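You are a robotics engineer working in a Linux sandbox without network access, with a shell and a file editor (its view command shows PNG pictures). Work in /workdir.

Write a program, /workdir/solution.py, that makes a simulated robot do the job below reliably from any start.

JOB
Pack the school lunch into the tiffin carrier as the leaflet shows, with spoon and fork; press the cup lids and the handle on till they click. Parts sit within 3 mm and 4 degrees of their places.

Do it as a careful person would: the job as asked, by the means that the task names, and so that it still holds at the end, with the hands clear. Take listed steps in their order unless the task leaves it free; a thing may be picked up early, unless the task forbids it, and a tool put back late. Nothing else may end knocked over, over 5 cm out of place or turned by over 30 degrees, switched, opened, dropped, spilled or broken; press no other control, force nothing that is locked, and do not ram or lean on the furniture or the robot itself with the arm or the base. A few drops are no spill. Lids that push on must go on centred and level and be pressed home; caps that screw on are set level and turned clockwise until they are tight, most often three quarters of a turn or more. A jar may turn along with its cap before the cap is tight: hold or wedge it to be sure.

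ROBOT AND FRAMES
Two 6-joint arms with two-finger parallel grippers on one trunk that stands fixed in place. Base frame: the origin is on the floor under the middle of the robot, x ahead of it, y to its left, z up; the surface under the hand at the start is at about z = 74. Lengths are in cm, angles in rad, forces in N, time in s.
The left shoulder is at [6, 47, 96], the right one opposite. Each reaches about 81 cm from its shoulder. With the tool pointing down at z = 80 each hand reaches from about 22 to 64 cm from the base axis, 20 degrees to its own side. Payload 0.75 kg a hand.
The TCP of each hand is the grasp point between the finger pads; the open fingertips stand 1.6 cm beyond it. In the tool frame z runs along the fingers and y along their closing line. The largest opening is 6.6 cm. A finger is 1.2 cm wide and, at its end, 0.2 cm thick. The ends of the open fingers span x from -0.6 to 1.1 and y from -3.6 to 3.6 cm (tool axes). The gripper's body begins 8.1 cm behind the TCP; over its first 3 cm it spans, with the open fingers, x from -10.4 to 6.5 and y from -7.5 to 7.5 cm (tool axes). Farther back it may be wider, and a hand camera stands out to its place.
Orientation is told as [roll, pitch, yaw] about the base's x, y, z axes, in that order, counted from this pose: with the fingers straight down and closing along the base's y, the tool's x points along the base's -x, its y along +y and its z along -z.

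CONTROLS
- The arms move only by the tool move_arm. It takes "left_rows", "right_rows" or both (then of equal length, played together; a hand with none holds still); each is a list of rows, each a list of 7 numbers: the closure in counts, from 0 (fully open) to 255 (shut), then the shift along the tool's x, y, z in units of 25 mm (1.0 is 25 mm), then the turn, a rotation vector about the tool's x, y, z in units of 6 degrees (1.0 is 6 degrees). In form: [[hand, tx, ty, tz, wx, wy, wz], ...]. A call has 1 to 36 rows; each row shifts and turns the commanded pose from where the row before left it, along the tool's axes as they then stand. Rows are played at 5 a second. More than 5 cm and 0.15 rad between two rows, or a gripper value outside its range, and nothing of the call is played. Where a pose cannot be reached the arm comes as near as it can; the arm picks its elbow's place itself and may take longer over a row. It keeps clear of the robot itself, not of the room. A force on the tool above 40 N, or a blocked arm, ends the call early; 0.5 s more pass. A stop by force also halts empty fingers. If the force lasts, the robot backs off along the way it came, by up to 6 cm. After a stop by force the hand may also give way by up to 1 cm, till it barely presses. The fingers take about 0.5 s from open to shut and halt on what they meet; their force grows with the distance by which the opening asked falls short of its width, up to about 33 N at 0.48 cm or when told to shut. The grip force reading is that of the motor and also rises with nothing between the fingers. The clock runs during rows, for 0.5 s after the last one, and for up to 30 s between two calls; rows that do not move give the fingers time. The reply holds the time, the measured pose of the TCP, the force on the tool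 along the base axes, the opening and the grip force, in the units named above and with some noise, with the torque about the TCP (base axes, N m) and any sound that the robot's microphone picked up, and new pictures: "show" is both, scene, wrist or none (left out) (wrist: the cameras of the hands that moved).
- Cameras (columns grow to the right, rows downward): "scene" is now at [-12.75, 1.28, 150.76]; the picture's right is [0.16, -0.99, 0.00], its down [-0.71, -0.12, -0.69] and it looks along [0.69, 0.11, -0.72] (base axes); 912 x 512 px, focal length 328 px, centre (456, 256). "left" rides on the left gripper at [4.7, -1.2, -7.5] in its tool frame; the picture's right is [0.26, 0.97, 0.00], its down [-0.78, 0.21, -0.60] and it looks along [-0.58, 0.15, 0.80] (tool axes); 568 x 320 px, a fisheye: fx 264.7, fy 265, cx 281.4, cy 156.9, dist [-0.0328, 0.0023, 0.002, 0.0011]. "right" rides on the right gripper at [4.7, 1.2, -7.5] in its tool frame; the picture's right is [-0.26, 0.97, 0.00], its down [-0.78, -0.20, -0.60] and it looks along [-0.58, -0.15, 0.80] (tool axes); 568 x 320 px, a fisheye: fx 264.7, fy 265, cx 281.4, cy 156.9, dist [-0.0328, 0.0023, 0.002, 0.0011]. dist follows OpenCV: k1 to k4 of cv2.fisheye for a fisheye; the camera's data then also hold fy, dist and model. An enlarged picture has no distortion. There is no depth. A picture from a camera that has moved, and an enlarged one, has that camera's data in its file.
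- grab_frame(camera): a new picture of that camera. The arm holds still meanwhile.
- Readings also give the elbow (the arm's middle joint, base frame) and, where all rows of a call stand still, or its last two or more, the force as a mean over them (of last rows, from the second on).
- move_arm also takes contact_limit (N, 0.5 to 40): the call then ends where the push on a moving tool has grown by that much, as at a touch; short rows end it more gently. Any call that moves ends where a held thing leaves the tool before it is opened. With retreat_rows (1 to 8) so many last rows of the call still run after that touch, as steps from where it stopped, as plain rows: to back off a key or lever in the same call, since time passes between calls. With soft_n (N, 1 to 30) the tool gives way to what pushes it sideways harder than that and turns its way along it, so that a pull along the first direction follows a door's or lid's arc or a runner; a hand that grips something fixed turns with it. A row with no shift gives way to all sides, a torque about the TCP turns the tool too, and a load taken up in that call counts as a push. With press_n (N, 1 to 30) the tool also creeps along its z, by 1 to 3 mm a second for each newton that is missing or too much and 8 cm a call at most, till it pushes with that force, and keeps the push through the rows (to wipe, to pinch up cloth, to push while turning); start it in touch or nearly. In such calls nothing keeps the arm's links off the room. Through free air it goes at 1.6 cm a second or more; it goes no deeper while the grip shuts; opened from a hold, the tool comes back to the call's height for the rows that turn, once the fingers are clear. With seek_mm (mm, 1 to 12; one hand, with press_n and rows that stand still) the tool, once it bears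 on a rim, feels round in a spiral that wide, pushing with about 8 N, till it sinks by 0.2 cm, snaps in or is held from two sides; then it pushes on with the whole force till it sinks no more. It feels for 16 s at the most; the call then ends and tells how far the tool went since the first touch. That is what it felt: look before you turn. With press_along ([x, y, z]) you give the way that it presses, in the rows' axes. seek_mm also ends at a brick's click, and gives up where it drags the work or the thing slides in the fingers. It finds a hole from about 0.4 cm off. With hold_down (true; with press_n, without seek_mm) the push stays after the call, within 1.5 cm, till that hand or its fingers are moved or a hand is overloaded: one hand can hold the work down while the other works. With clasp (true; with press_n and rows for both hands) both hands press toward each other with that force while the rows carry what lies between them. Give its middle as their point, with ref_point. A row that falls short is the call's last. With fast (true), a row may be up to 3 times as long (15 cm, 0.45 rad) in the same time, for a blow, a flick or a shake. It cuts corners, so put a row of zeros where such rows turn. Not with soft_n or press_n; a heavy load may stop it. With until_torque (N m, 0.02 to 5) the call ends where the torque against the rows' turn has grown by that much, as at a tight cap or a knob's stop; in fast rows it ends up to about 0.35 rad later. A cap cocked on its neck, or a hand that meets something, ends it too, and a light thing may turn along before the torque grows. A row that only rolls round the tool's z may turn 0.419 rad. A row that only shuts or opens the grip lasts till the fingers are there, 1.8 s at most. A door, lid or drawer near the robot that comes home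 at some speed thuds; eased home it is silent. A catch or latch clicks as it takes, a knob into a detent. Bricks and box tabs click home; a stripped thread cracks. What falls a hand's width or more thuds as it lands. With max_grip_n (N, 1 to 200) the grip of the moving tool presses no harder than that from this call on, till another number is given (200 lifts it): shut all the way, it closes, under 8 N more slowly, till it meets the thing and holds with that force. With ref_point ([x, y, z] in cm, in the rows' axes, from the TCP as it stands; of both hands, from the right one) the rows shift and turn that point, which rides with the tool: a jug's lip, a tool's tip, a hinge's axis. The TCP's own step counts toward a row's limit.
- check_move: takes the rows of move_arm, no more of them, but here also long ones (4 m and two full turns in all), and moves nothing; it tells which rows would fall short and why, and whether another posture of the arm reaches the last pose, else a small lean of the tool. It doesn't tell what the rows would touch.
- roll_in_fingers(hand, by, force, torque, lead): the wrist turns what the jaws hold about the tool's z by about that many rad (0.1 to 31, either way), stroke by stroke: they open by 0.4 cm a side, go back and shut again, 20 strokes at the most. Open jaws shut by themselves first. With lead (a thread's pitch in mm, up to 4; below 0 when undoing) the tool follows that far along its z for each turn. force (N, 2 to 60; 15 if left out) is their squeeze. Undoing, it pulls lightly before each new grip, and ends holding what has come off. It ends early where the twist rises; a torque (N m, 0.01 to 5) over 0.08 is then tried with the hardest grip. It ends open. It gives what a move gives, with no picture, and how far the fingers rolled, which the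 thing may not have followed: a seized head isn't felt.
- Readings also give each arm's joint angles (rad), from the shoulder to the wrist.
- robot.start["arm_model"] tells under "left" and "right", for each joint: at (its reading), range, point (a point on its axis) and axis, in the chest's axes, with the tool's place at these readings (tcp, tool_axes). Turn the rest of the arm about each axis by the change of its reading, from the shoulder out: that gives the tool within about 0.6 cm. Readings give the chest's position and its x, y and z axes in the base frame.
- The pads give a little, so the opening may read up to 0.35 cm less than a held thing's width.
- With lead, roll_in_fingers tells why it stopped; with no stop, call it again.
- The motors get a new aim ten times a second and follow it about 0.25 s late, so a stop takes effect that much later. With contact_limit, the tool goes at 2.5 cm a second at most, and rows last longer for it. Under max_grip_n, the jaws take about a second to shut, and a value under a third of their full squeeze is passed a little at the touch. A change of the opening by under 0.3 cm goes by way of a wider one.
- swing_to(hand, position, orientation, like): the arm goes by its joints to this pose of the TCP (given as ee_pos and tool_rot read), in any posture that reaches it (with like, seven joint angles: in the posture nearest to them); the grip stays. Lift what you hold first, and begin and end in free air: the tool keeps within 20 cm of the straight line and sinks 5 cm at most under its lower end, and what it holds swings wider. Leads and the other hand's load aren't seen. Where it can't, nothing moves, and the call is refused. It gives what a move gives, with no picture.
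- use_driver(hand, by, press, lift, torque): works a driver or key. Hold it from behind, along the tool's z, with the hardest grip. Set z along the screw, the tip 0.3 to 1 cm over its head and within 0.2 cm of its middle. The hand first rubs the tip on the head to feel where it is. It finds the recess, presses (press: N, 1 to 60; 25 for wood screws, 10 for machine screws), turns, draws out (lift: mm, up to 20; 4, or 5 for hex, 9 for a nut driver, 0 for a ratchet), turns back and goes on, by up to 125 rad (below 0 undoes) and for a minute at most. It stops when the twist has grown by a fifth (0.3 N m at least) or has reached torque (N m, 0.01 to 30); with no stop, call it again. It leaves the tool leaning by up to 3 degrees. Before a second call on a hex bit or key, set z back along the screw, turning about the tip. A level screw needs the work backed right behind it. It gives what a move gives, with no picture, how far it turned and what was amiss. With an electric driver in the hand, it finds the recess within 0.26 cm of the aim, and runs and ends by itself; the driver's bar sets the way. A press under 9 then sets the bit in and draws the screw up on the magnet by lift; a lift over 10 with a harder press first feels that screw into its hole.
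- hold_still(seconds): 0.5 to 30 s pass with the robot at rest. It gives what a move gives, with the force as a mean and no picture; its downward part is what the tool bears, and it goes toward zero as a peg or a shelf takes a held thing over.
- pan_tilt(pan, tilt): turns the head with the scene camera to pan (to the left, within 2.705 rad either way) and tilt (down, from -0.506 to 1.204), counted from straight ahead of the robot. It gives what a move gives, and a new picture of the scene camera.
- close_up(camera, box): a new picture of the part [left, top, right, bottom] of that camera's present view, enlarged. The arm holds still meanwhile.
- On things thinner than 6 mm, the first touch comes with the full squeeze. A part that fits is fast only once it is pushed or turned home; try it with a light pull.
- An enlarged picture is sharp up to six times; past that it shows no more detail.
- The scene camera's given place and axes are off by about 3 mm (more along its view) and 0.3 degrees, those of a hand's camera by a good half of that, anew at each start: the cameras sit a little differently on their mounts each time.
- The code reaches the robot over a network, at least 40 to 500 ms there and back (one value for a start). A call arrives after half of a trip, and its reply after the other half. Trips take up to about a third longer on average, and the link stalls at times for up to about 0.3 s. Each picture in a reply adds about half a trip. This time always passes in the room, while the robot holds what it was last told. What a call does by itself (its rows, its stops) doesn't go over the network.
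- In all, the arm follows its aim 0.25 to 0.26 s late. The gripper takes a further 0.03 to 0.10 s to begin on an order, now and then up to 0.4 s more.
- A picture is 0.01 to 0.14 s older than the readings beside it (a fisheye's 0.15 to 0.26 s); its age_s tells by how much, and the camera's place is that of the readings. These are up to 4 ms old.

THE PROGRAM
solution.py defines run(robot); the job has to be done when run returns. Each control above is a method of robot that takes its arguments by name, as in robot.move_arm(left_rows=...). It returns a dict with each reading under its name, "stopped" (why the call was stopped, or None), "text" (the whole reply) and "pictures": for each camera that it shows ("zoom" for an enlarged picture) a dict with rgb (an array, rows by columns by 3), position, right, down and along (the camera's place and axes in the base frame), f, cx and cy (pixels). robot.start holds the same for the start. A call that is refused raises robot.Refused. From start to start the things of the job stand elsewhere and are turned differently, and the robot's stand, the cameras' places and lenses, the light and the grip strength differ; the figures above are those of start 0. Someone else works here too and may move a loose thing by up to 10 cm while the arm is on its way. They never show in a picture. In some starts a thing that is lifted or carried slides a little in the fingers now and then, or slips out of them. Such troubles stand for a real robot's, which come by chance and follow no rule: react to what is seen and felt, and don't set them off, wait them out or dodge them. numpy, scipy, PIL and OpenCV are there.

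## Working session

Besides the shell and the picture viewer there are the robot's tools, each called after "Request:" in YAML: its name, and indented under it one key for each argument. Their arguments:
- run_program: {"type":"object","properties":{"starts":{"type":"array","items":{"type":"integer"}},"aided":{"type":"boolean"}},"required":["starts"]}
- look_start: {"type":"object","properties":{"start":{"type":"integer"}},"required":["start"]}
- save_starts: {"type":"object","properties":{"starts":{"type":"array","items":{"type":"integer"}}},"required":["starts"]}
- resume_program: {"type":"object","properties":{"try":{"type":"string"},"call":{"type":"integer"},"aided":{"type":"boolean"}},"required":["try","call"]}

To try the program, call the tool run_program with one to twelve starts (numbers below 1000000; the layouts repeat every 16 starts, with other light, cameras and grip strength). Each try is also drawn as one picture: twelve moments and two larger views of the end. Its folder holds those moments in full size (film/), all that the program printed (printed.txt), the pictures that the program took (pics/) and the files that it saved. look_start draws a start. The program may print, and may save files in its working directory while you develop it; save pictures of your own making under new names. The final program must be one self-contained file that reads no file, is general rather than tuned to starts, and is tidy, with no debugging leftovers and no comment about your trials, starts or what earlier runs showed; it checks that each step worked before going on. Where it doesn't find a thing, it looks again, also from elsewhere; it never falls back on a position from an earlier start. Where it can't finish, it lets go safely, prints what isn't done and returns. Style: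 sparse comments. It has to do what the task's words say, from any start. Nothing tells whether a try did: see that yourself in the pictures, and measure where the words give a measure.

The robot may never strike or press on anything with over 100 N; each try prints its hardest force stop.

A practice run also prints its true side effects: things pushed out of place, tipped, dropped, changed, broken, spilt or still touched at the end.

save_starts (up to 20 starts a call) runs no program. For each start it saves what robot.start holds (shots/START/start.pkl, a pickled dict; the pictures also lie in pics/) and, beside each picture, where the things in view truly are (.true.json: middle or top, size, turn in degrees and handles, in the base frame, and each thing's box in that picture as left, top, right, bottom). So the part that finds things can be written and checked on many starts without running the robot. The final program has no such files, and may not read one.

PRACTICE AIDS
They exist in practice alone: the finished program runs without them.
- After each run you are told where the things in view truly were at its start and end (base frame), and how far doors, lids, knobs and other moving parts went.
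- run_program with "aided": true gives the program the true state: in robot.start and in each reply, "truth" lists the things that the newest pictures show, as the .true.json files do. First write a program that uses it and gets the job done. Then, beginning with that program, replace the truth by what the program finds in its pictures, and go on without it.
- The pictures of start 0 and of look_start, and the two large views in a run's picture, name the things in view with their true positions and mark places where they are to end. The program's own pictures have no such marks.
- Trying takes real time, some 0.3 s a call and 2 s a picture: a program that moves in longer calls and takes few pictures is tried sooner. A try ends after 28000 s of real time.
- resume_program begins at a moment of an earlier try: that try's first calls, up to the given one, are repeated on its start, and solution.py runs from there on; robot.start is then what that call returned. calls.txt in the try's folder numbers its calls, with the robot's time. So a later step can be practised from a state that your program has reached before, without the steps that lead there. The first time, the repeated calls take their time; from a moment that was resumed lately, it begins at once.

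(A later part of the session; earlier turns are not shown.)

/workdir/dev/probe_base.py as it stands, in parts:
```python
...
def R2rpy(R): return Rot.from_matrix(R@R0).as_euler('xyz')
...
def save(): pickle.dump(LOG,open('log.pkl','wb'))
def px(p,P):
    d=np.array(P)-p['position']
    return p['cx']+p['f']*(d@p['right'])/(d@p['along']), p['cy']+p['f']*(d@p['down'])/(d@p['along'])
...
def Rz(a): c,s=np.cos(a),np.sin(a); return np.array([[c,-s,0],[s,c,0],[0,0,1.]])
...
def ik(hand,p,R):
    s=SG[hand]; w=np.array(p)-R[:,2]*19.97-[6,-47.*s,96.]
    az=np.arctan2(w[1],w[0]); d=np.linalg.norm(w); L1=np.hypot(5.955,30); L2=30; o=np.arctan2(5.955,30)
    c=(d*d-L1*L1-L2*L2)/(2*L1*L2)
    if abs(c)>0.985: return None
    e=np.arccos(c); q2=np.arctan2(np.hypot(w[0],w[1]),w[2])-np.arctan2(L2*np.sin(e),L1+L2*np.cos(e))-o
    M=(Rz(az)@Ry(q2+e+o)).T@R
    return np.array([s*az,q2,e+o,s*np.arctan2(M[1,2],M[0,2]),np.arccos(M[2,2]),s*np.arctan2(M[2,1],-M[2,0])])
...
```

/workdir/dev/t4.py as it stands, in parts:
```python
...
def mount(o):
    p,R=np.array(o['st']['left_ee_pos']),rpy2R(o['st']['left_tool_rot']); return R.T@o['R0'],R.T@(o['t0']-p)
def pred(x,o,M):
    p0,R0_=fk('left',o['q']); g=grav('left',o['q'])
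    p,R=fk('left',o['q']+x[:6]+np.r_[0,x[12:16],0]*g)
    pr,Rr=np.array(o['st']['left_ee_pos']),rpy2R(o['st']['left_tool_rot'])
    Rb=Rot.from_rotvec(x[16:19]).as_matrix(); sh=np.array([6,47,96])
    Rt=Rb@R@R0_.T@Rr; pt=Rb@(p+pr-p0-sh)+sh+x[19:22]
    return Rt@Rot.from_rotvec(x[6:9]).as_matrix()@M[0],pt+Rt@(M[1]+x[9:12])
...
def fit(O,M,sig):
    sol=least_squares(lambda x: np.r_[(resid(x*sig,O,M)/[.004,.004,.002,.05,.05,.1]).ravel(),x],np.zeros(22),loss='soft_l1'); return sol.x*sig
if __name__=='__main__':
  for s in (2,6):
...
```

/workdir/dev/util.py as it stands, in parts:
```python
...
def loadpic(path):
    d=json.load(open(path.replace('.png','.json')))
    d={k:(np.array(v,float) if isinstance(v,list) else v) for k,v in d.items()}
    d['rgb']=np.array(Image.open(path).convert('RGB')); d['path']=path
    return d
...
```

View /workdir/pics/a.png

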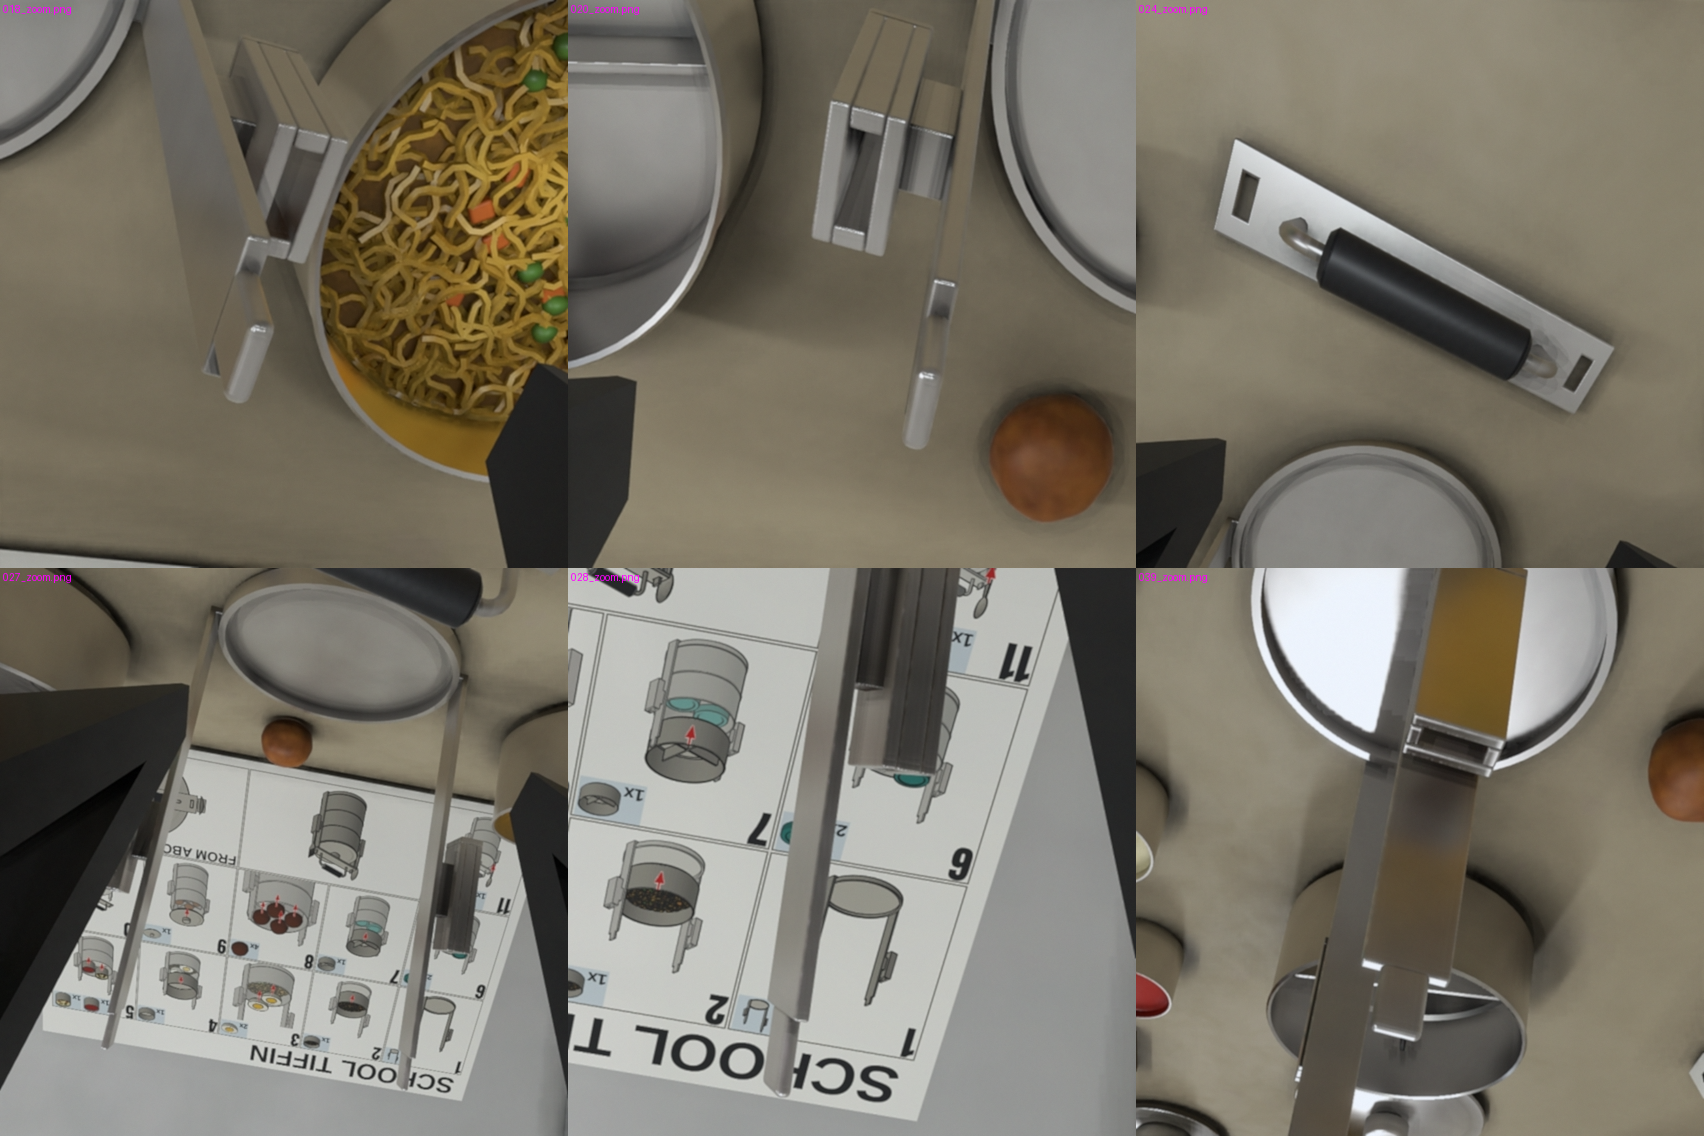

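View /workdir/pics/b.png

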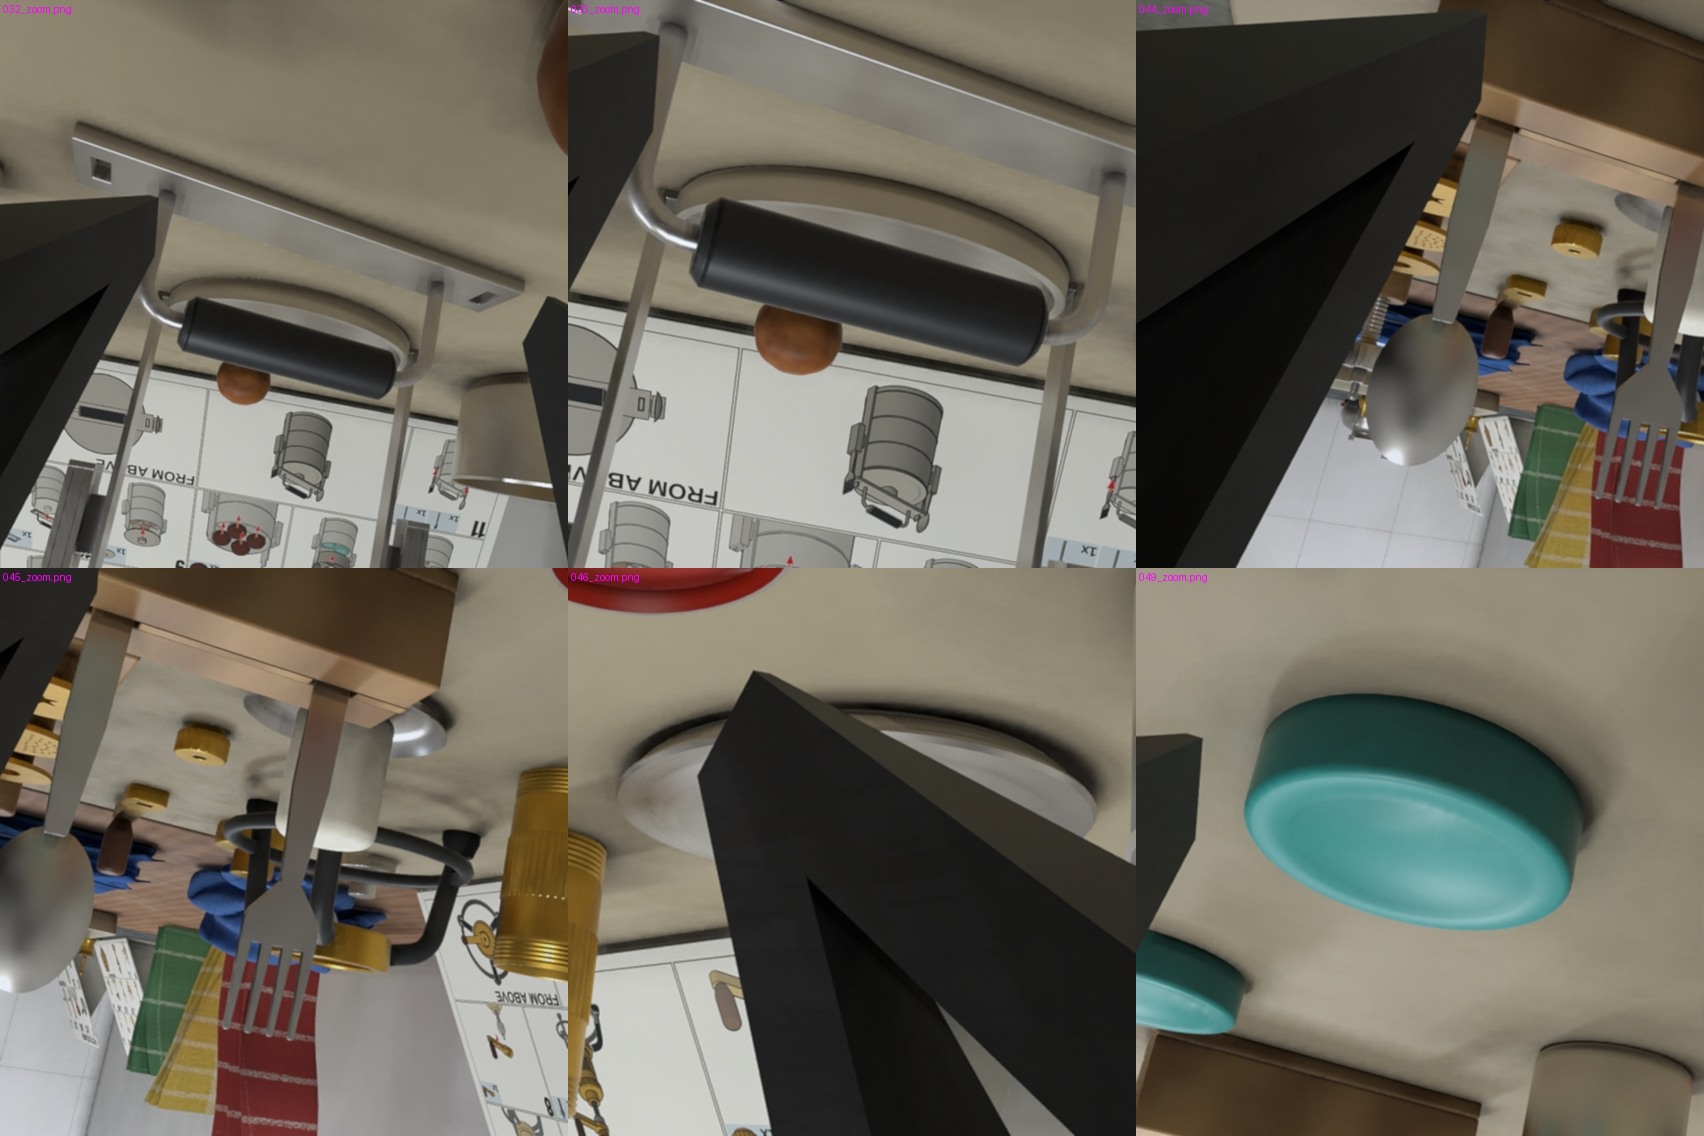

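```bash
cd /workdir/dev; cat > meas.py <<'EOF'
from t4 import *
O=pickle.load(open('calb2.pkl','rb')); M=mount(O[0])
X=fit(O,M,np.r_[[.1]*6,[.004]*3,[.2]*3,[1e-8]*4,[.01]*3,[.5]*3])
def tcam(path):
    c=Cam(loadpic(path)); R=c.R@M[0].T; p=c.t-R@M[1]
    o=dict(q=ik('left',p,R),st=dict(left_ee_pos=p,left_tool_rot=R2rpy(R))); c.R,c.t=pred(X,o,M); return c
def plane(c,o,a,b,ra,rb,k,step=1):
    a,b,o=map(np.array,(a,b,o)); A,B=np.meshgrid(np.arange(ra[0],ra[1],1/k),np.arange(rb[1],rb[0],-1/k))
    uv=c.px(o+A[...,None]*a+B[...,None]*b).astype(np.float32); im=cv2.remap(c.rgb,uv[...,0],uv[...,1],cv2.INTER_CUBIC)
    for x in np.arange(np.ceil(ra[0]),ra[1],step):
        im[::4,min(int(round((x-ra[0])*k)),im.shape[1]-1)]=(255,0,255); cv2.putText(im,'%g'%x,(int((x-ra[0])*k)+1,12),0,.4,(255,255,0))
    for y in np.arange(np.ceil(rb[0]),rb[1],step):
        im[min(int(round((rb[1]-y)*k)),im.shape[0]-1),::4]=(255,0,255); cv2.putText(im,'%g'%y,(0,int((rb[1]-y)*k)-2),0,.4,(255,255,0))
    return im
def sheet(rows,path='/workdir/pics/a.png'):
    R=[]
    for r in rows:
        h=max(i.shape[0] for i in r); R.append(np.hstack([np.pad(i,((0,h-i.shape[0]),(0,4),(0,0))) for i in r]))
    w=max(i.shape[1] for i in R); Image.fromarray(np.vstack([np.pad(i,((0,4),(0,w-i.shape[1]),(0,0))) for i in R])).save(path)
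if __name__=='__main__':
    C=lambda n: tcam(f'/workdir/runs/007_start2/pics/0{n}_zoom.png')
    h=Rz(np.radians(-100))
    sheet([[plane(C(24),[41.7,22,74.3],h[:,0],h[:,1],(-7.5,7.5),(-2,2),60),plane(C(32),[41.7,22,74],h[:,0],[0,0,1],(-7.5,7.5),(-.5,5.5),50)],
     [plane(C(20),[52.9,22.5,93.7],[0,-1,0],[1,0,0],(5,7.5),(-1.5,1.5),100),plane(C(18),[52.9,22.5,93.7],[0,-1,0],[1,0,0],(-7.5,-5),(-1.5,1.5),100),plane(C(20),[52.9,22.5,88],[0,-1,0],[1,0,0],(5.5,9),(-1.5,1.5),100),plane(C(18),[52.9,22.5,88],[0,-1,0],[1,0,0],(-9,-5.5),(-1.5,1.5),100),plane(C(25),[52.9,22.5,74.8],[0,-1,0],[1,0,0],(-7,7),(-7,0),35)],
     [plane(C(39),[52.9,22.5+6.35,0],[1,0,0],[0,0,1],(-2,2),(87,94.5),70),plane(C(39),[52.9,22.5+8.15,0],[1,0,0],[0,0,1],(-2,2),(82,89.5),70),plane(C(28),[52.0,22.5,0],[0,1,0],[0,0,1],(5,9),(84,94.5),50),plane(C(44),[35,-11.8,0],[1,0,0],[0,0,1],(-2,2),(78,88.5),50),plane(C(45),[41.4,-11.6,0],[1,0,0],[0,0,1],(-2,3),(78,88.5),50)]])
EOF
python3 meas.py
```

```text
(no output)
```

View /workdir/pics/a.png

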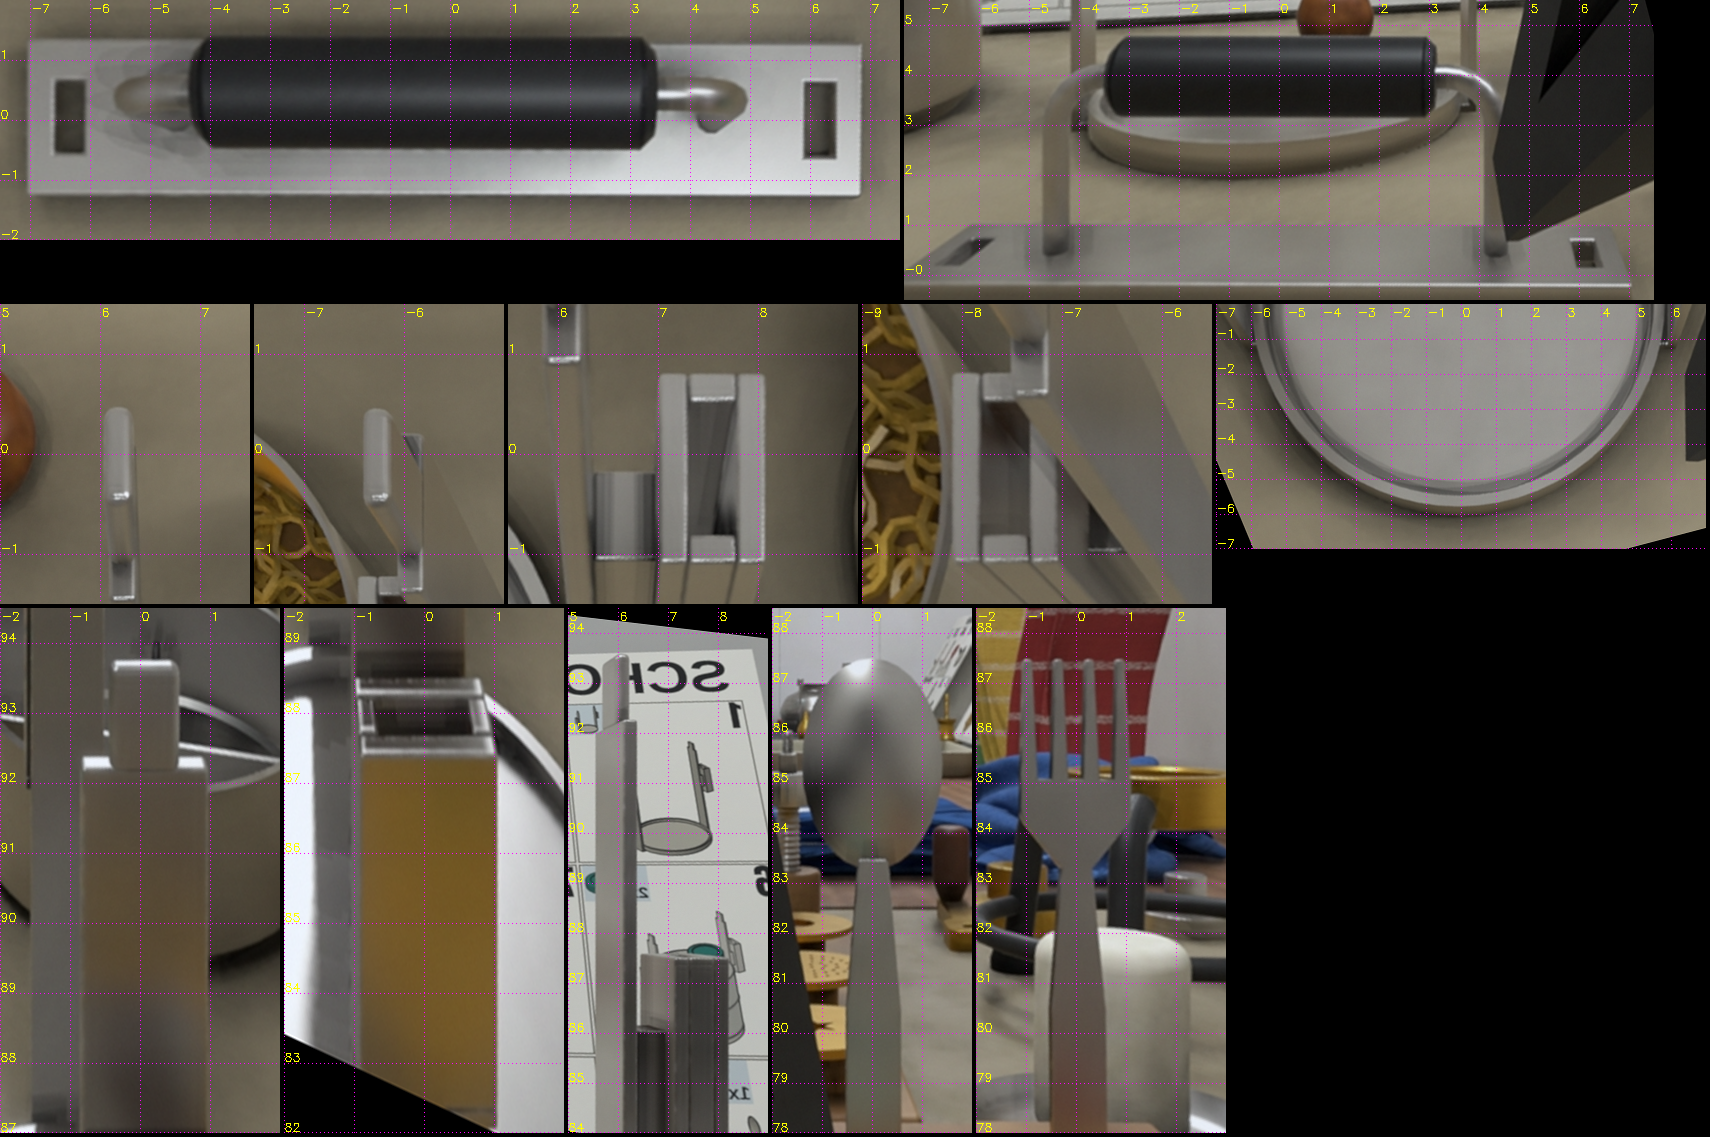

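```bash
cd /workdir
mkdir -p src && cat > src/a_geom.py <<'EOF'
"""Packs the tiffin carrier as its leaflet shows. Lengths are in cm, angles in rad; poses are 4 x 4 matrices."""
import itertools

import cv2
import numpy as np
from scipy.optimize import least_squares
from scipy.spatial import ConvexHull, cKDTree
from scipy.spatial.transform import Rotation

TABLE = 74.0
DOWN = np.diag([-1.0, 1.0, -1.0, 1.0])
UP = np.array([0.0, 0.0, 1.0])


class Trouble(Exception):
    """A step that did not work and may be tried again."""


class GiveUp(Exception):
    """A step that cannot be done."""


def shift(x=0.0, y=0.0, z=0.0):
    T = np.eye(4)
    T[:3, 3] = x, y, z
    return T


def turn(axis, angle):
    T = np.eye(4)
    i, j = (axis + 1) % 3, (axis + 2) % 3
    T[i, i] = T[j, j] = np.cos(angle)
    T[j, i] = np.sin(angle)
    T[i, j] = -T[j, i]
    return T


def twist(x):
    """The pose for a shift and a rotation vector."""
    T = shift(*x[:3])
    T[:3, :3] = cv2.Rodrigues(np.array(x[3:6], float))[0]
    return T


def untwist(T):
    return np.r_[T[:3, 3], Rotation.from_matrix(T[:3, :3]).as_rotvec()]


def inv(T):
    out = np.eye(4)
    out[:3, :3] = T[:3, :3].T
    out[:3, 3] = -T[:3, :3].T @ T[:3, 3]
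    return out


def apply(T, points):
    return np.asarray(points, float) @ T[:3, :3].T + T[:3, 3]


def flat(x, y, z=TABLE, yaw=0.0):
    return shift(x, y, z) @ turn(2, yaw)


def yaw_of(T):
    return np.arctan2(T[1, 0], T[0, 0])


def lean_of(T):
    return np.arccos(np.clip(T[2, 2], -1, 1))


def level(T):
    return flat(*T[:3, 3], yaw_of(T))


def wrap(angle, period=2 * np.pi):
    return (angle + period / 2) % period - period / 2


def unit(v):
    return v / (np.linalg.norm(v, axis=-1, keepdims=True) + 1e-12)


def apart(A, B):
    return np.linalg.norm(A[:2, 3] - B[:2, 3])


def between(A, B, step=1.0, angle=0.08):
    """Poses on the straight way from A (left out) to B."""
    x = untwist(inv(A) @ B)
    n = int(max(np.linalg.norm(x[:3]) / step, np.linalg.norm(x[3:]) / angle)) + 1
    return [A @ twist(x * i / n) for i in range(1, n + 1)]
EOF
cat > src/b_arm.py <<'EOF'


# ---------------------------------------------------------------- arms

FULL_GAP = 6.6
DEAD_BAND = np.array([4.0, 10.0, 8.0, 2.0, 3.0, 4.0]) * 1e-3
# Unknowns of an arm: joint zeros, base shift and tilt, camera shift and turn.
ARM_SPREAD = np.r_[0.04, 0.02, 0.02, 0.07, 0.07, 0.07, 1.2, 1.2, 0.6, 0.004, 0.004, 1e-5, [0.17] * 3, [0.003] * 3]


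class Link:
    """The robot, with its newest readings and the sounds heard."""

    def __init__(self, robot):
        self.robot = robot
        self.now = robot.start
        self.heard = ""

    def call(self, name, **arguments):
        try:
            reply = getattr(self.robot, name)(**arguments)
        except self.robot.Refused as why:
            raise Trouble(f"{name} was refused: {why}")
        if "left_ee_pos" in reply:
            self.now = reply
        self.heard += " ".join(line for line in reply["text"].lower().splitlines() if "sound" in line or "click" in line)
        return reply


class Arm:
    def __init__(self, link, side):
        self.link, self.side = link, side
        self.sign = 1 if side == "right" else -1
        model = link.now["arm_model"][side]
        points = np.array(model["point"])
        self.shoulder = points[1] + link.now["chest position"]
        self.upper = np.linalg.norm(points[3] - points[1])
        self.fore = np.linalg.norm(points[5] - points[3])
        self.hand = np.linalg.norm(model["tcp"] - points[5])
        reach = points[3] - points[1]
        self.crook = np.arccos(reach[2] / self.upper) - model["at"][1]
        self.limits = np.delete(model["range"], 2, 0)
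        self.mount = inv(self.read_pose()) @ camera_pose(link.now["pictures"][side])
        self.errors = np.zeros(len(ARM_SPREAD))
        self.aim = self.read_pose()
        self.aim_known = False
        self.slack = np.zeros(6)
        self.bias = np.zeros(6)
        self.goal = self.read_joints()
        self.closure = 0
        self.load = None

    def reading(self, name):
        return self.link.now[f"{self.side}_{name}"]

    @property
    def gap(self):
        return self.reading("finger_gap")

    def read_pose(self):
        T = shift(*self.reading("ee_pos"))
        T[:3, :3] = Rotation.from_euler("xyz", self.reading("tool_rot")).as_matrix()
        return T @ DOWN

    def read_joints(self):
        q = np.delete(self.reading("joint angles"), 2)
        fine = self.solve(self.read_pose())
        return fine if fine is not None and np.abs(fine - q).max() < 0.02 else q

    def chain(self, q):
        """Elbow, wrist and tool frames for these joint angles."""
        s = self.sign
        elbow = shift(*self.shoulder) @ turn(2, s * q[0]) @ turn(1, q[1] + self.crook) @ shift(z=self.upper)
        wrist = elbow @ turn(1, q[2] - self.crook) @ shift(z=self.fore) @ turn(2, s * q[3])
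        return elbow, wrist, wrist @ turn(1, q[4]) @ turn(2, s * q[5]) @ shift(z=self.hand)

    def solve(self, T):
        w = T[:3, 3] - T[:3, 2] * self.hand - self.shoulder
        cos = (w @ w - self.upper ** 2 - self.fore ** 2) / (2 * self.upper * self.fore)
        if abs(cos) >= 1:
            return None
        bend, waist = np.arccos(cos), np.arctan2(w[1], w[0])
        rise = np.arctan2(np.hypot(w[0], w[1]), w[2]) - np.arctan2(self.fore * np.sin(bend), self.upper + self.fore * cos)
        M = (turn(2, waist) @ turn(1, rise + bend)).T @ T
        return np.array([self.sign * waist, rise - self.crook, bend + self.crook, self.sign * np.arctan2(M[1, 2], M[0, 2]),
                         np.arccos(np.clip(M[2, 2], -1, 1)), self.sign * np.arctan2(M[2, 1], -M[2, 0])])

    def base(self, errors):
        return shift(*self.shoulder) @ twist(errors[6:12]) @ shift(*-self.shoulder)

    def pose(self, q=None, errors=None):
        """Where the tool truly is."""
        q = self.read_joints() if q is None else q
        errors = self.errors if errors is None else errors
        return self.base(errors) @ self.chain(q + errors[:6])[2]

    def eye(self, errors=None):
        return self.mount @ twist((self.errors if errors is None else errors)[12:])

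    def joints(self, T, bend=0.3):
        """Joint readings that put the tool truly at T; None if that is out of easy reach."""
        q = self.solve(inv(self.base(self.errors)) @ T)
        if q is None:
            return None
        q = q - self.errors[:6]
        inside = (q > self.limits[:, 0] + 0.08).all() and (q < self.limits[:, 1] - 0.08).all()
        return q if inside and q[2] - self.crook > bend and q[4] > 0.3 and abs(q[3]) < 1.7 else None

    def sag(self, q):
        fore = 0.0105 * np.sin(q[1] + q[2])
        return np.array([0, 0.75 * fore + 0.013 * np.sin(q[1] + self.crook), fore, 0, 0, 0])

    def rows(self, poses, closure):
        rows = []
        for T in poses:
            x = untwist(inv(self.aim) @ T)
            rows.append([closure, *map(float, x[:3] / 2.5), *map(float, x[3:] / np.radians(6))])
            self.aim = T
        return rows

    def send(self, poses, rest=1, **options):
        rows = self.rows(poses, self.closure) + [[self.closure] + [0.0] * 6] * rest
        for i in range(0, len(rows), 36):
            reply = self.link.call("move_arm", **{f"{self.side}_rows": rows[i:i + 36]}, **options)
            if reply["stopped"]:
                self.forget_aim()
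                return reply["stopped"]
        return None

    def forget_aim(self):
        self.goal = self.read_joints()
        self.slack[:] = 0
        self.bias[:] = 0
        self.aim = self.chain(self.goal - self.sag(self.goal))[2]
        self.aim_known = False

    def command(self, q):
        """The pose to ask for so that the joints come to rest at q, in spite of sag and friction."""
        self.slack = np.clip(self.slack + (q - self.goal) / 0.001, -1, 1)
        self.goal = q
        return self.chain(q - self.sag(q) + self.bias + self.slack * DEAD_BAND)[2]

    def follow(self, path, speed=3.0, rest=1, **options):
        """Plays a path of joint angles, at about `speed` cm a row, with an easy start and end."""
        path = np.array([self.goal, *path])
        tools = [self.chain(q)[2] for q in path]
        steps = [untwist(inv(A) @ B) for A, B in zip(tools, tools[1:])]
        cost = [max(np.linalg.norm(x[:3]) / speed, np.linalg.norm(x[3:]) / min(0.11, 0.05 * speed), 1e-6) for x in steps]
        along = np.r_[0, np.cumsum(cost)]
        n = int(along[-1] + (1.5 if along[-1] > 1 else 0)) + 1
        pace = np.minimum(np.minimum(np.arange(n), np.arange(n)[::-1]) * 0.45 + 0.4, 1)
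        marks = np.cumsum(pace) / pace.sum() * along[-1]
        knots = np.column_stack([np.interp(marks, along, column) for column in path.T])
        return self.send([self.command(q) for q in knots], rest, **options)

    def line(self, T, start=None):
        start = self.pose(self.goal) if start is None else start
        path = [self.joints(P, 0.15) for P in between(start, T)]
        if any(q is None for q in path) or np.abs(np.diff([self.joints(start, 0.1), *path], axis=0)).max() > 0.6:
            raise Trouble("a straight move is out of reach")
        return path

    def move(self, T, speed=1.5, rest=1, **options):
        stop = self.follow(self.line(T), speed, rest, **options)
        if stop:
            raise Trouble(f"the {self.side} arm was stopped: {stop}")

    def miss(self, T, point=(0, 0, 0)):
        now = self.pose()
        return apply(T, point) - apply(now, point), untwist(T @ inv(now))[3:]

    def settle(self, T, point=(0, 0, 0), close=0.05, height=0.1, angle=0.012, tries=8):
        """Corrects by the readings till the tool's `point` is where T has it."""
        for _ in range(tries):
            off, tilt = self.miss(T, point)
            if np.linalg.norm(off[:2]) < close and abs(off[2]) < height and np.linalg.norm(tilt) < angle:
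                return True
            wanted, q = self.joints(T, 0.1), self.read_joints()
            if wanted is None:
                raise Trouble("a pose is out of reach")
            self.bias += np.clip(self.goal - q, -0.02, 0.02) * 0.8
            self.goal = q
            stop = self.send([self.command(wanted)])
            if stop:
                raise Trouble(f"the {self.side} arm was stopped: {stop}")
        return False

    def anchor(self):
        """In free air: gives the arm a known aim again."""
        if not self.aim_known:
            self.swing(self.goal)

    def swing(self, q):
        self.goal = q
        self.slack[:] = 0
        self.bias[:] = 0
        self.aim = self.chain(q - self.sag(q))[2]
        rpy = Rotation.from_matrix((self.aim @ DOWN)[:3, :3]).as_euler("xyz")
        self.link.call("swing_to", hand=self.side, position=self.aim[:3, 3].tolist(), orientation=rpy.tolist(),
                       like=np.insert(q, 2, 0).tolist())
        self.aim_known = True

    def open(self, gap=FULL_GAP):
        self.closure = int(np.clip(round(255 * (1 - gap / FULL_GAP)), 0, 255))
        self.send([], rest=2)

    def shut(self, force):
        self.closure = 255
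        self.send([], rest=4, max_grip_n=force)


def camera_pose(picture):
    u, _, v = np.linalg.svd(np.column_stack([picture[k] for k in ("right", "down", "along")]))
    T = shift(*picture["position"])
    T[:3, :3] = u @ v
    return T
EOF
cat > dev/rec.py <<'EOF'


import pickle, time, traceback
LOG=[]
def _strip(r):
    r=dict(r); r['pictures']={c:{k:v for k,v in p.items() if k!='rgb'} for c,p in r.get('pictures',{}).items()}
    return r
class Rec:
    def __init__(s,robot): s.r=robot; s.start=robot.start; s.Refused=robot.Refused; s.n=0; LOG.append(('start',{},_strip(robot.start)))
    def __getattr__(s,name):
        def f(**k):
            s.n+=1
            r=getattr(s.r,name)(**k)
            LOG.append((name,k,_strip(r)))
            return r
        return f
def savelog(): pickle.dump(LOG,open('log.pkl','wb'))
EOF
cat src/a_geom.py src/b_arm.py dev/rec.py > solution.py; cat >> solution.py <<'EOF'
def run(robot):
    try: go(Rec(robot))
    except Exception: traceback.print_exc()
    savelog()
def go(robot):
    link=Link(robot); L=Arm(link,'left'); R=Arm(link,'right')
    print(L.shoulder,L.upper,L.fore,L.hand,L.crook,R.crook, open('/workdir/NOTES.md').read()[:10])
    R.swing(R.joints(flat(30,-35,105)@DOWN))
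    p=link.call('pan_tilt',pan=0.11,tilt=0.2)['pictures']['scene']
    c=np.array([45,10,134.]); d=unit(c-p['position']); z=unit(np.cross(d,UP))
    T=np.eye(4); T[:3,:3]=np.column_stack([np.cross(d,z),d,z]); T[:3,3]=c+z*6
    q=L.solve(T); print(q); q[5]=-2.95; L.swing(q)
    for a in np.linspace(-2.95,2.95,16):
        q=q.copy(); q[5]=a; L.follow([q],rest=2)
        link.call('close_up',camera='scene',box=[456-150,256-85,456+150,256+85])
    L.swing(L.joints(flat(45,30,102)@DOWN))
    rng=np.random.default_rng(1); out=[]
    for i in range(24):
        T=flat(rng.uniform(38,52),rng.uniform(22,45),101,rng.uniform(-.8,.8))@turn(1,-rng.uniform(0,.4))@DOWN
        L.move(T,3); e0=L.miss(T); n=robot.n; ok=L.settle(T); n1=robot.n-n
        T=shift(z=-3)@T; L.move(T,.8); e1=L.miss(T); n=robot.n; ok2=L.settle(T,close=.03); e2=L.miss(T)
        out.append(f'{np.round(e0[0],2)} {n1} {np.round(e1[0],2)} {np.round(e1[1]*1e3)} {robot.n-n} {np.round(e2[0],2)} {np.round(L.bias*1e3)}')
    for g in (6,5,4,3,2,1,.5,.8,1,0): L.open(g); out.append(f'gap {g} {L.closure} {L.gap}')
    open('out.txt','w').write('\n'.join(out))
EOF
```

```text
(no output)
```

Request:
run_program:
  starts: [2]

```text
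start 2: the program ran to its end; ended at 417 s after 325 calls; force stops 0; side effects: none; picture: runs/008_start2/film.png
truly, at the start (base frame, cm): tiffin carrier frame middle [52.9, 22.5, 83.8], turned -90.0 degrees; noodle tin middle [55.1, 38.8, 76.8], turned 94.0 degrees; plain tin middle [57.8, 54.4, 76.8], turned 83.0 degrees; divided tin middle [56.4, 5.9, 76.8], turned 104.0 degrees; tiffin carrier lid middle [59.3, -10.5, 75.4], turned 102.0 degrees; boiled egg half middle [34.5, 38.4, 75.3], turned -90.0 degrees; boiled egg half middle [35.9, 48.8, 75.3], turned -148.0 degrees; sweet rice fritter middle [31.1, 25.8, 75.4], turned -62.0 degrees; sweet rice fritter middle [29.2, 42.3, 75.6], turned 97.0 degrees; sweet rice fritter middle [32.7, 60.1, 75.4], turned -64.0 degrees; sweet rice fritter middle [63.2, 20.8, 75.4], turned -119.0 degrees; stew cup middle [42.6, 10.3, 75.5], turned 68.0 degrees; sauce cup middle [43.8, -0.3, 75.5], turned 78.0 degrees; tiffin spoon middle [35.0, -11.8, 81.1], turned -88.0 degrees; tiffin fork middle [41.4, -11.6, 81.1], turned -88.0 degrees; carrier handle middle [41.7, 22.0, 76.4], turned -100.0 degrees
truly, at the end (base frame, cm): tiffin carrier frame middle [52.9, 22.5, 83.8], turned -90.0 degrees; noodle tin middle [55.1, 38.8, 76.8], turned 94.0 degrees; plain tin middle [57.8, 54.4, 76.8], turned 83.0 degrees; divided tin middle [56.4, 5.9, 76.8], turned 104.0 degrees; tiffin carrier lid middle [59.3, -10.5, 75.4], turned 102.0 degrees; boiled egg half middle [34.5, 38.4, 75.3], turned -90.0 degrees; boiled egg half middle [35.9, 48.8, 75.3], turned -148.0 degrees; sweet rice fritter middle [31.1, 25.8, 75.4], turned -62.0 degrees; sweet rice fritter middle [29.2, 42.3, 75.6], turned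 97.0 degrees; sweet rice fritter middle [32.7, 60.1, 75.4], turned -64.0 degrees; sweet rice fritter middle [63.2, 20.8, 75.4], turned -119.0 degrees; stew cup middle [42.6, 10.3, 75.5], turned 68.0 degrees; sauce cup middle [43.8, -0.3, 75.5], turned 78.0 degrees; tiffin spoon middle [35.0, -11.8, 81.1], turned -88.0 degrees; tiffin fork middle [41.4, -11.6, 81.1], turned -88.0 degrees; carrier handle middle [41.7, 22.0, 76.4], turned -100.0 degrees
[ 5.97 47.01 96.  ] 30.587638025843052 30.00000333333315 19.973317200705548 0.19592363530640938 0.19590616226266666 # NOTES (d
[ 0.56227637  0.35515361  0.80628793  1.2348957   0.92109725 -0.67730944]
```

```bash
cd /workdir; cat runs/008_start2/out.txt
```

```text
[-0.11  0.03  0.32] 1 [ 0.13 -0.07 -0.12] [-0. -5. -2.] 2 [0.01 0.   0.07] [ 0. -5.  1. -0. -1.  2.]
[ 0.12 -0.22 -0.09] 4 [-0.16 -0.06  0.02] [ 1. -1.  0.] 2 [-0.02 -0.   -0.05] [ 4. -5.  5. -2. -4.  5.]
[ 0.08 -0.05 -0.01] 1 [0.05 0.07 0.06] [6. 2. 0.] 7 [ 0.01 -0.01 -0.01] [ 1. -2. -2. -0.  2. -1.]
[-0.16  0.17  0.13] 8 [-0.14 -0.08 -0.07] [ 1.  6. -5.] 8 [-0.02  0.02  0.07] [-2. -7.  8.  4. -7. -5.]
[ 0.1  -0.01  0.  ] 8 [-0.   -0.17 -0.14] [-2. -4.  1.] 7 [ 0.02 -0.01 -0.01] [-1. -5. -2.  3. -2. -2.]
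[-0.04  0.07 -0.2 ] 1 [-0.    0.01  0.02] [-2. -6. -3.] 0 [-0.    0.01  0.02] [-2. -3. -0.  2.  0.  0.]
[ 0.01  0.04 -0.11] 8 [ 0.    0.01 -0.1 ] [ 0. -4. -8.] 0 [ 0.    0.01 -0.1 ] [ 1. -3.  2. -0. -2.  3.]
[ 0.03  0.36 -0.1 ] 1 [-0.08 -0.18  0.07] [-0.  3. -0.] 5 [ 0.01  0.03 -0.04] [ 1. -4.  2. -1. -2. -3.]
[-0.07  0.1   0.24] 8 [-0.09 -0.08  0.04] [-5.  2.  1.] 8 [0.02 0.16 0.  ] [ 0. -5.  3.  6. -2. -4.]
[-0.02  0.04  0.03] 0 [-0.01  0.03  0.02] [ 5. -2.  3.] 0 [-0.01  0.03  0.02] [ 0. -5.  3.  6. -2. -4.]
[ 0.03  0.21 -0.05] 7 [ 0.05  0.02 -0.11] [ 0. -1.  2.] 8 [-0.01 -0.05 -0.08] [ 0. -2.  1.  1. -4. -1.]
[-0.07 -0.01  0.15] 4 [-0.1  -0.13 -0.15] [ 2.  4. -6.] 7 [0.01 0.01 0.02] [-2. -4.  4. -0. -7. -3.]
[ 0.21 -0.11  0.02] 5 [-0.1   0.07 -0.03] [-1.  3.  5.] 8 [ 0.04 -0.04  0.14] [  1.  -2.   4.   1. -10.   1.]
[-0.13  0.1   0.09] 1 [-0.01 -0.03 -0.02] [ 2. -1.  2.] 0 [-0.01 -0.03 -0.02] [-3. -3.  3.  4. -3. -3.]
[ 0.06 -0.2  -0.02] 8 [-0.04  0.04 -0.14] [ 4.  2. -1.] 4 [ 0.01 -0.   -0.01] [ 2. -3.  6. -2. -5.  0.]
[-0.12 -0.17  0.17] 2 [0.12 0.13 0.06] [4. 4. 8.] 3 [-0.    0.02  0.09] [-1. -4.  1.  1. -5. -1.]
[ 0.06  0.09 -0.32] 5 [-0.16 -0.1   0.  ] [-5. -3. -2.] 4 [-0.01 -0.01 -0.05] [ 0. -3.  1.  5. -2. -3.]
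[ 0.11  0.21 -0.04] 1 [-0.07 -0.13  0.04] [-0. -1. -6.] 8 [ 0.04 -0.02  0.  ] [-4. -5.  2.  6. -2. -5.]
[-0.03 -0.04 -0.12] 6 [ 0.01 -0.02  0.25] [-1. -3.  0.] 8 [-0.05 -0.01 -0.11] [-1. -4.  1.  1. -2. -4.]
[-0.16  0.19 -0.03] 8 [ 0.13  0.17 -0.07] [10.  5. -4.] 8 [-0.    0.06 -0.02] [-0. -3.  1.  2. -6. -4.]
[-0.07  0.11 -0.24] 8 [-0.07  0.1  -0.01] [ 4.  3. -1.] 8 [-0.11  0.07 -0.13] [-2. -7.  1.  2. -3.  0.]
[ 0.02 -0.15 -0.29] 4 [-0.05 -0.02 -0.1 ] [7. 9. 4.] 8 [-0.06  0.04  0.12] [-2. -6.  5.  3. -4. -4.]
[-0.05  0.07  0.03] 3 [ 0.05  0.08 -0.08] [ 1.  4. -1.] 8 [-0.04  0.06  0.02] [-1. -2.  4. -0. -4. -8.]
[-0.01 -0.04  0.07] 0 [-0.01  0.01  0.11] [-3.  2.  3.] 8 [ 0.03 -0.06  0.05] [ -1. -11.  11.  -0.  -6.  -3.]
gap 6 23 5.99
gap 5 62 5.01
gap 4 100 3.98
gap 3 139 2.99
gap 2 178 1.97
gap 1 216 0.98
gap 0.5 236 0.57
gap 0.8 224 0.72
gap 1 216 1.04
gap 0 255 0.0
```

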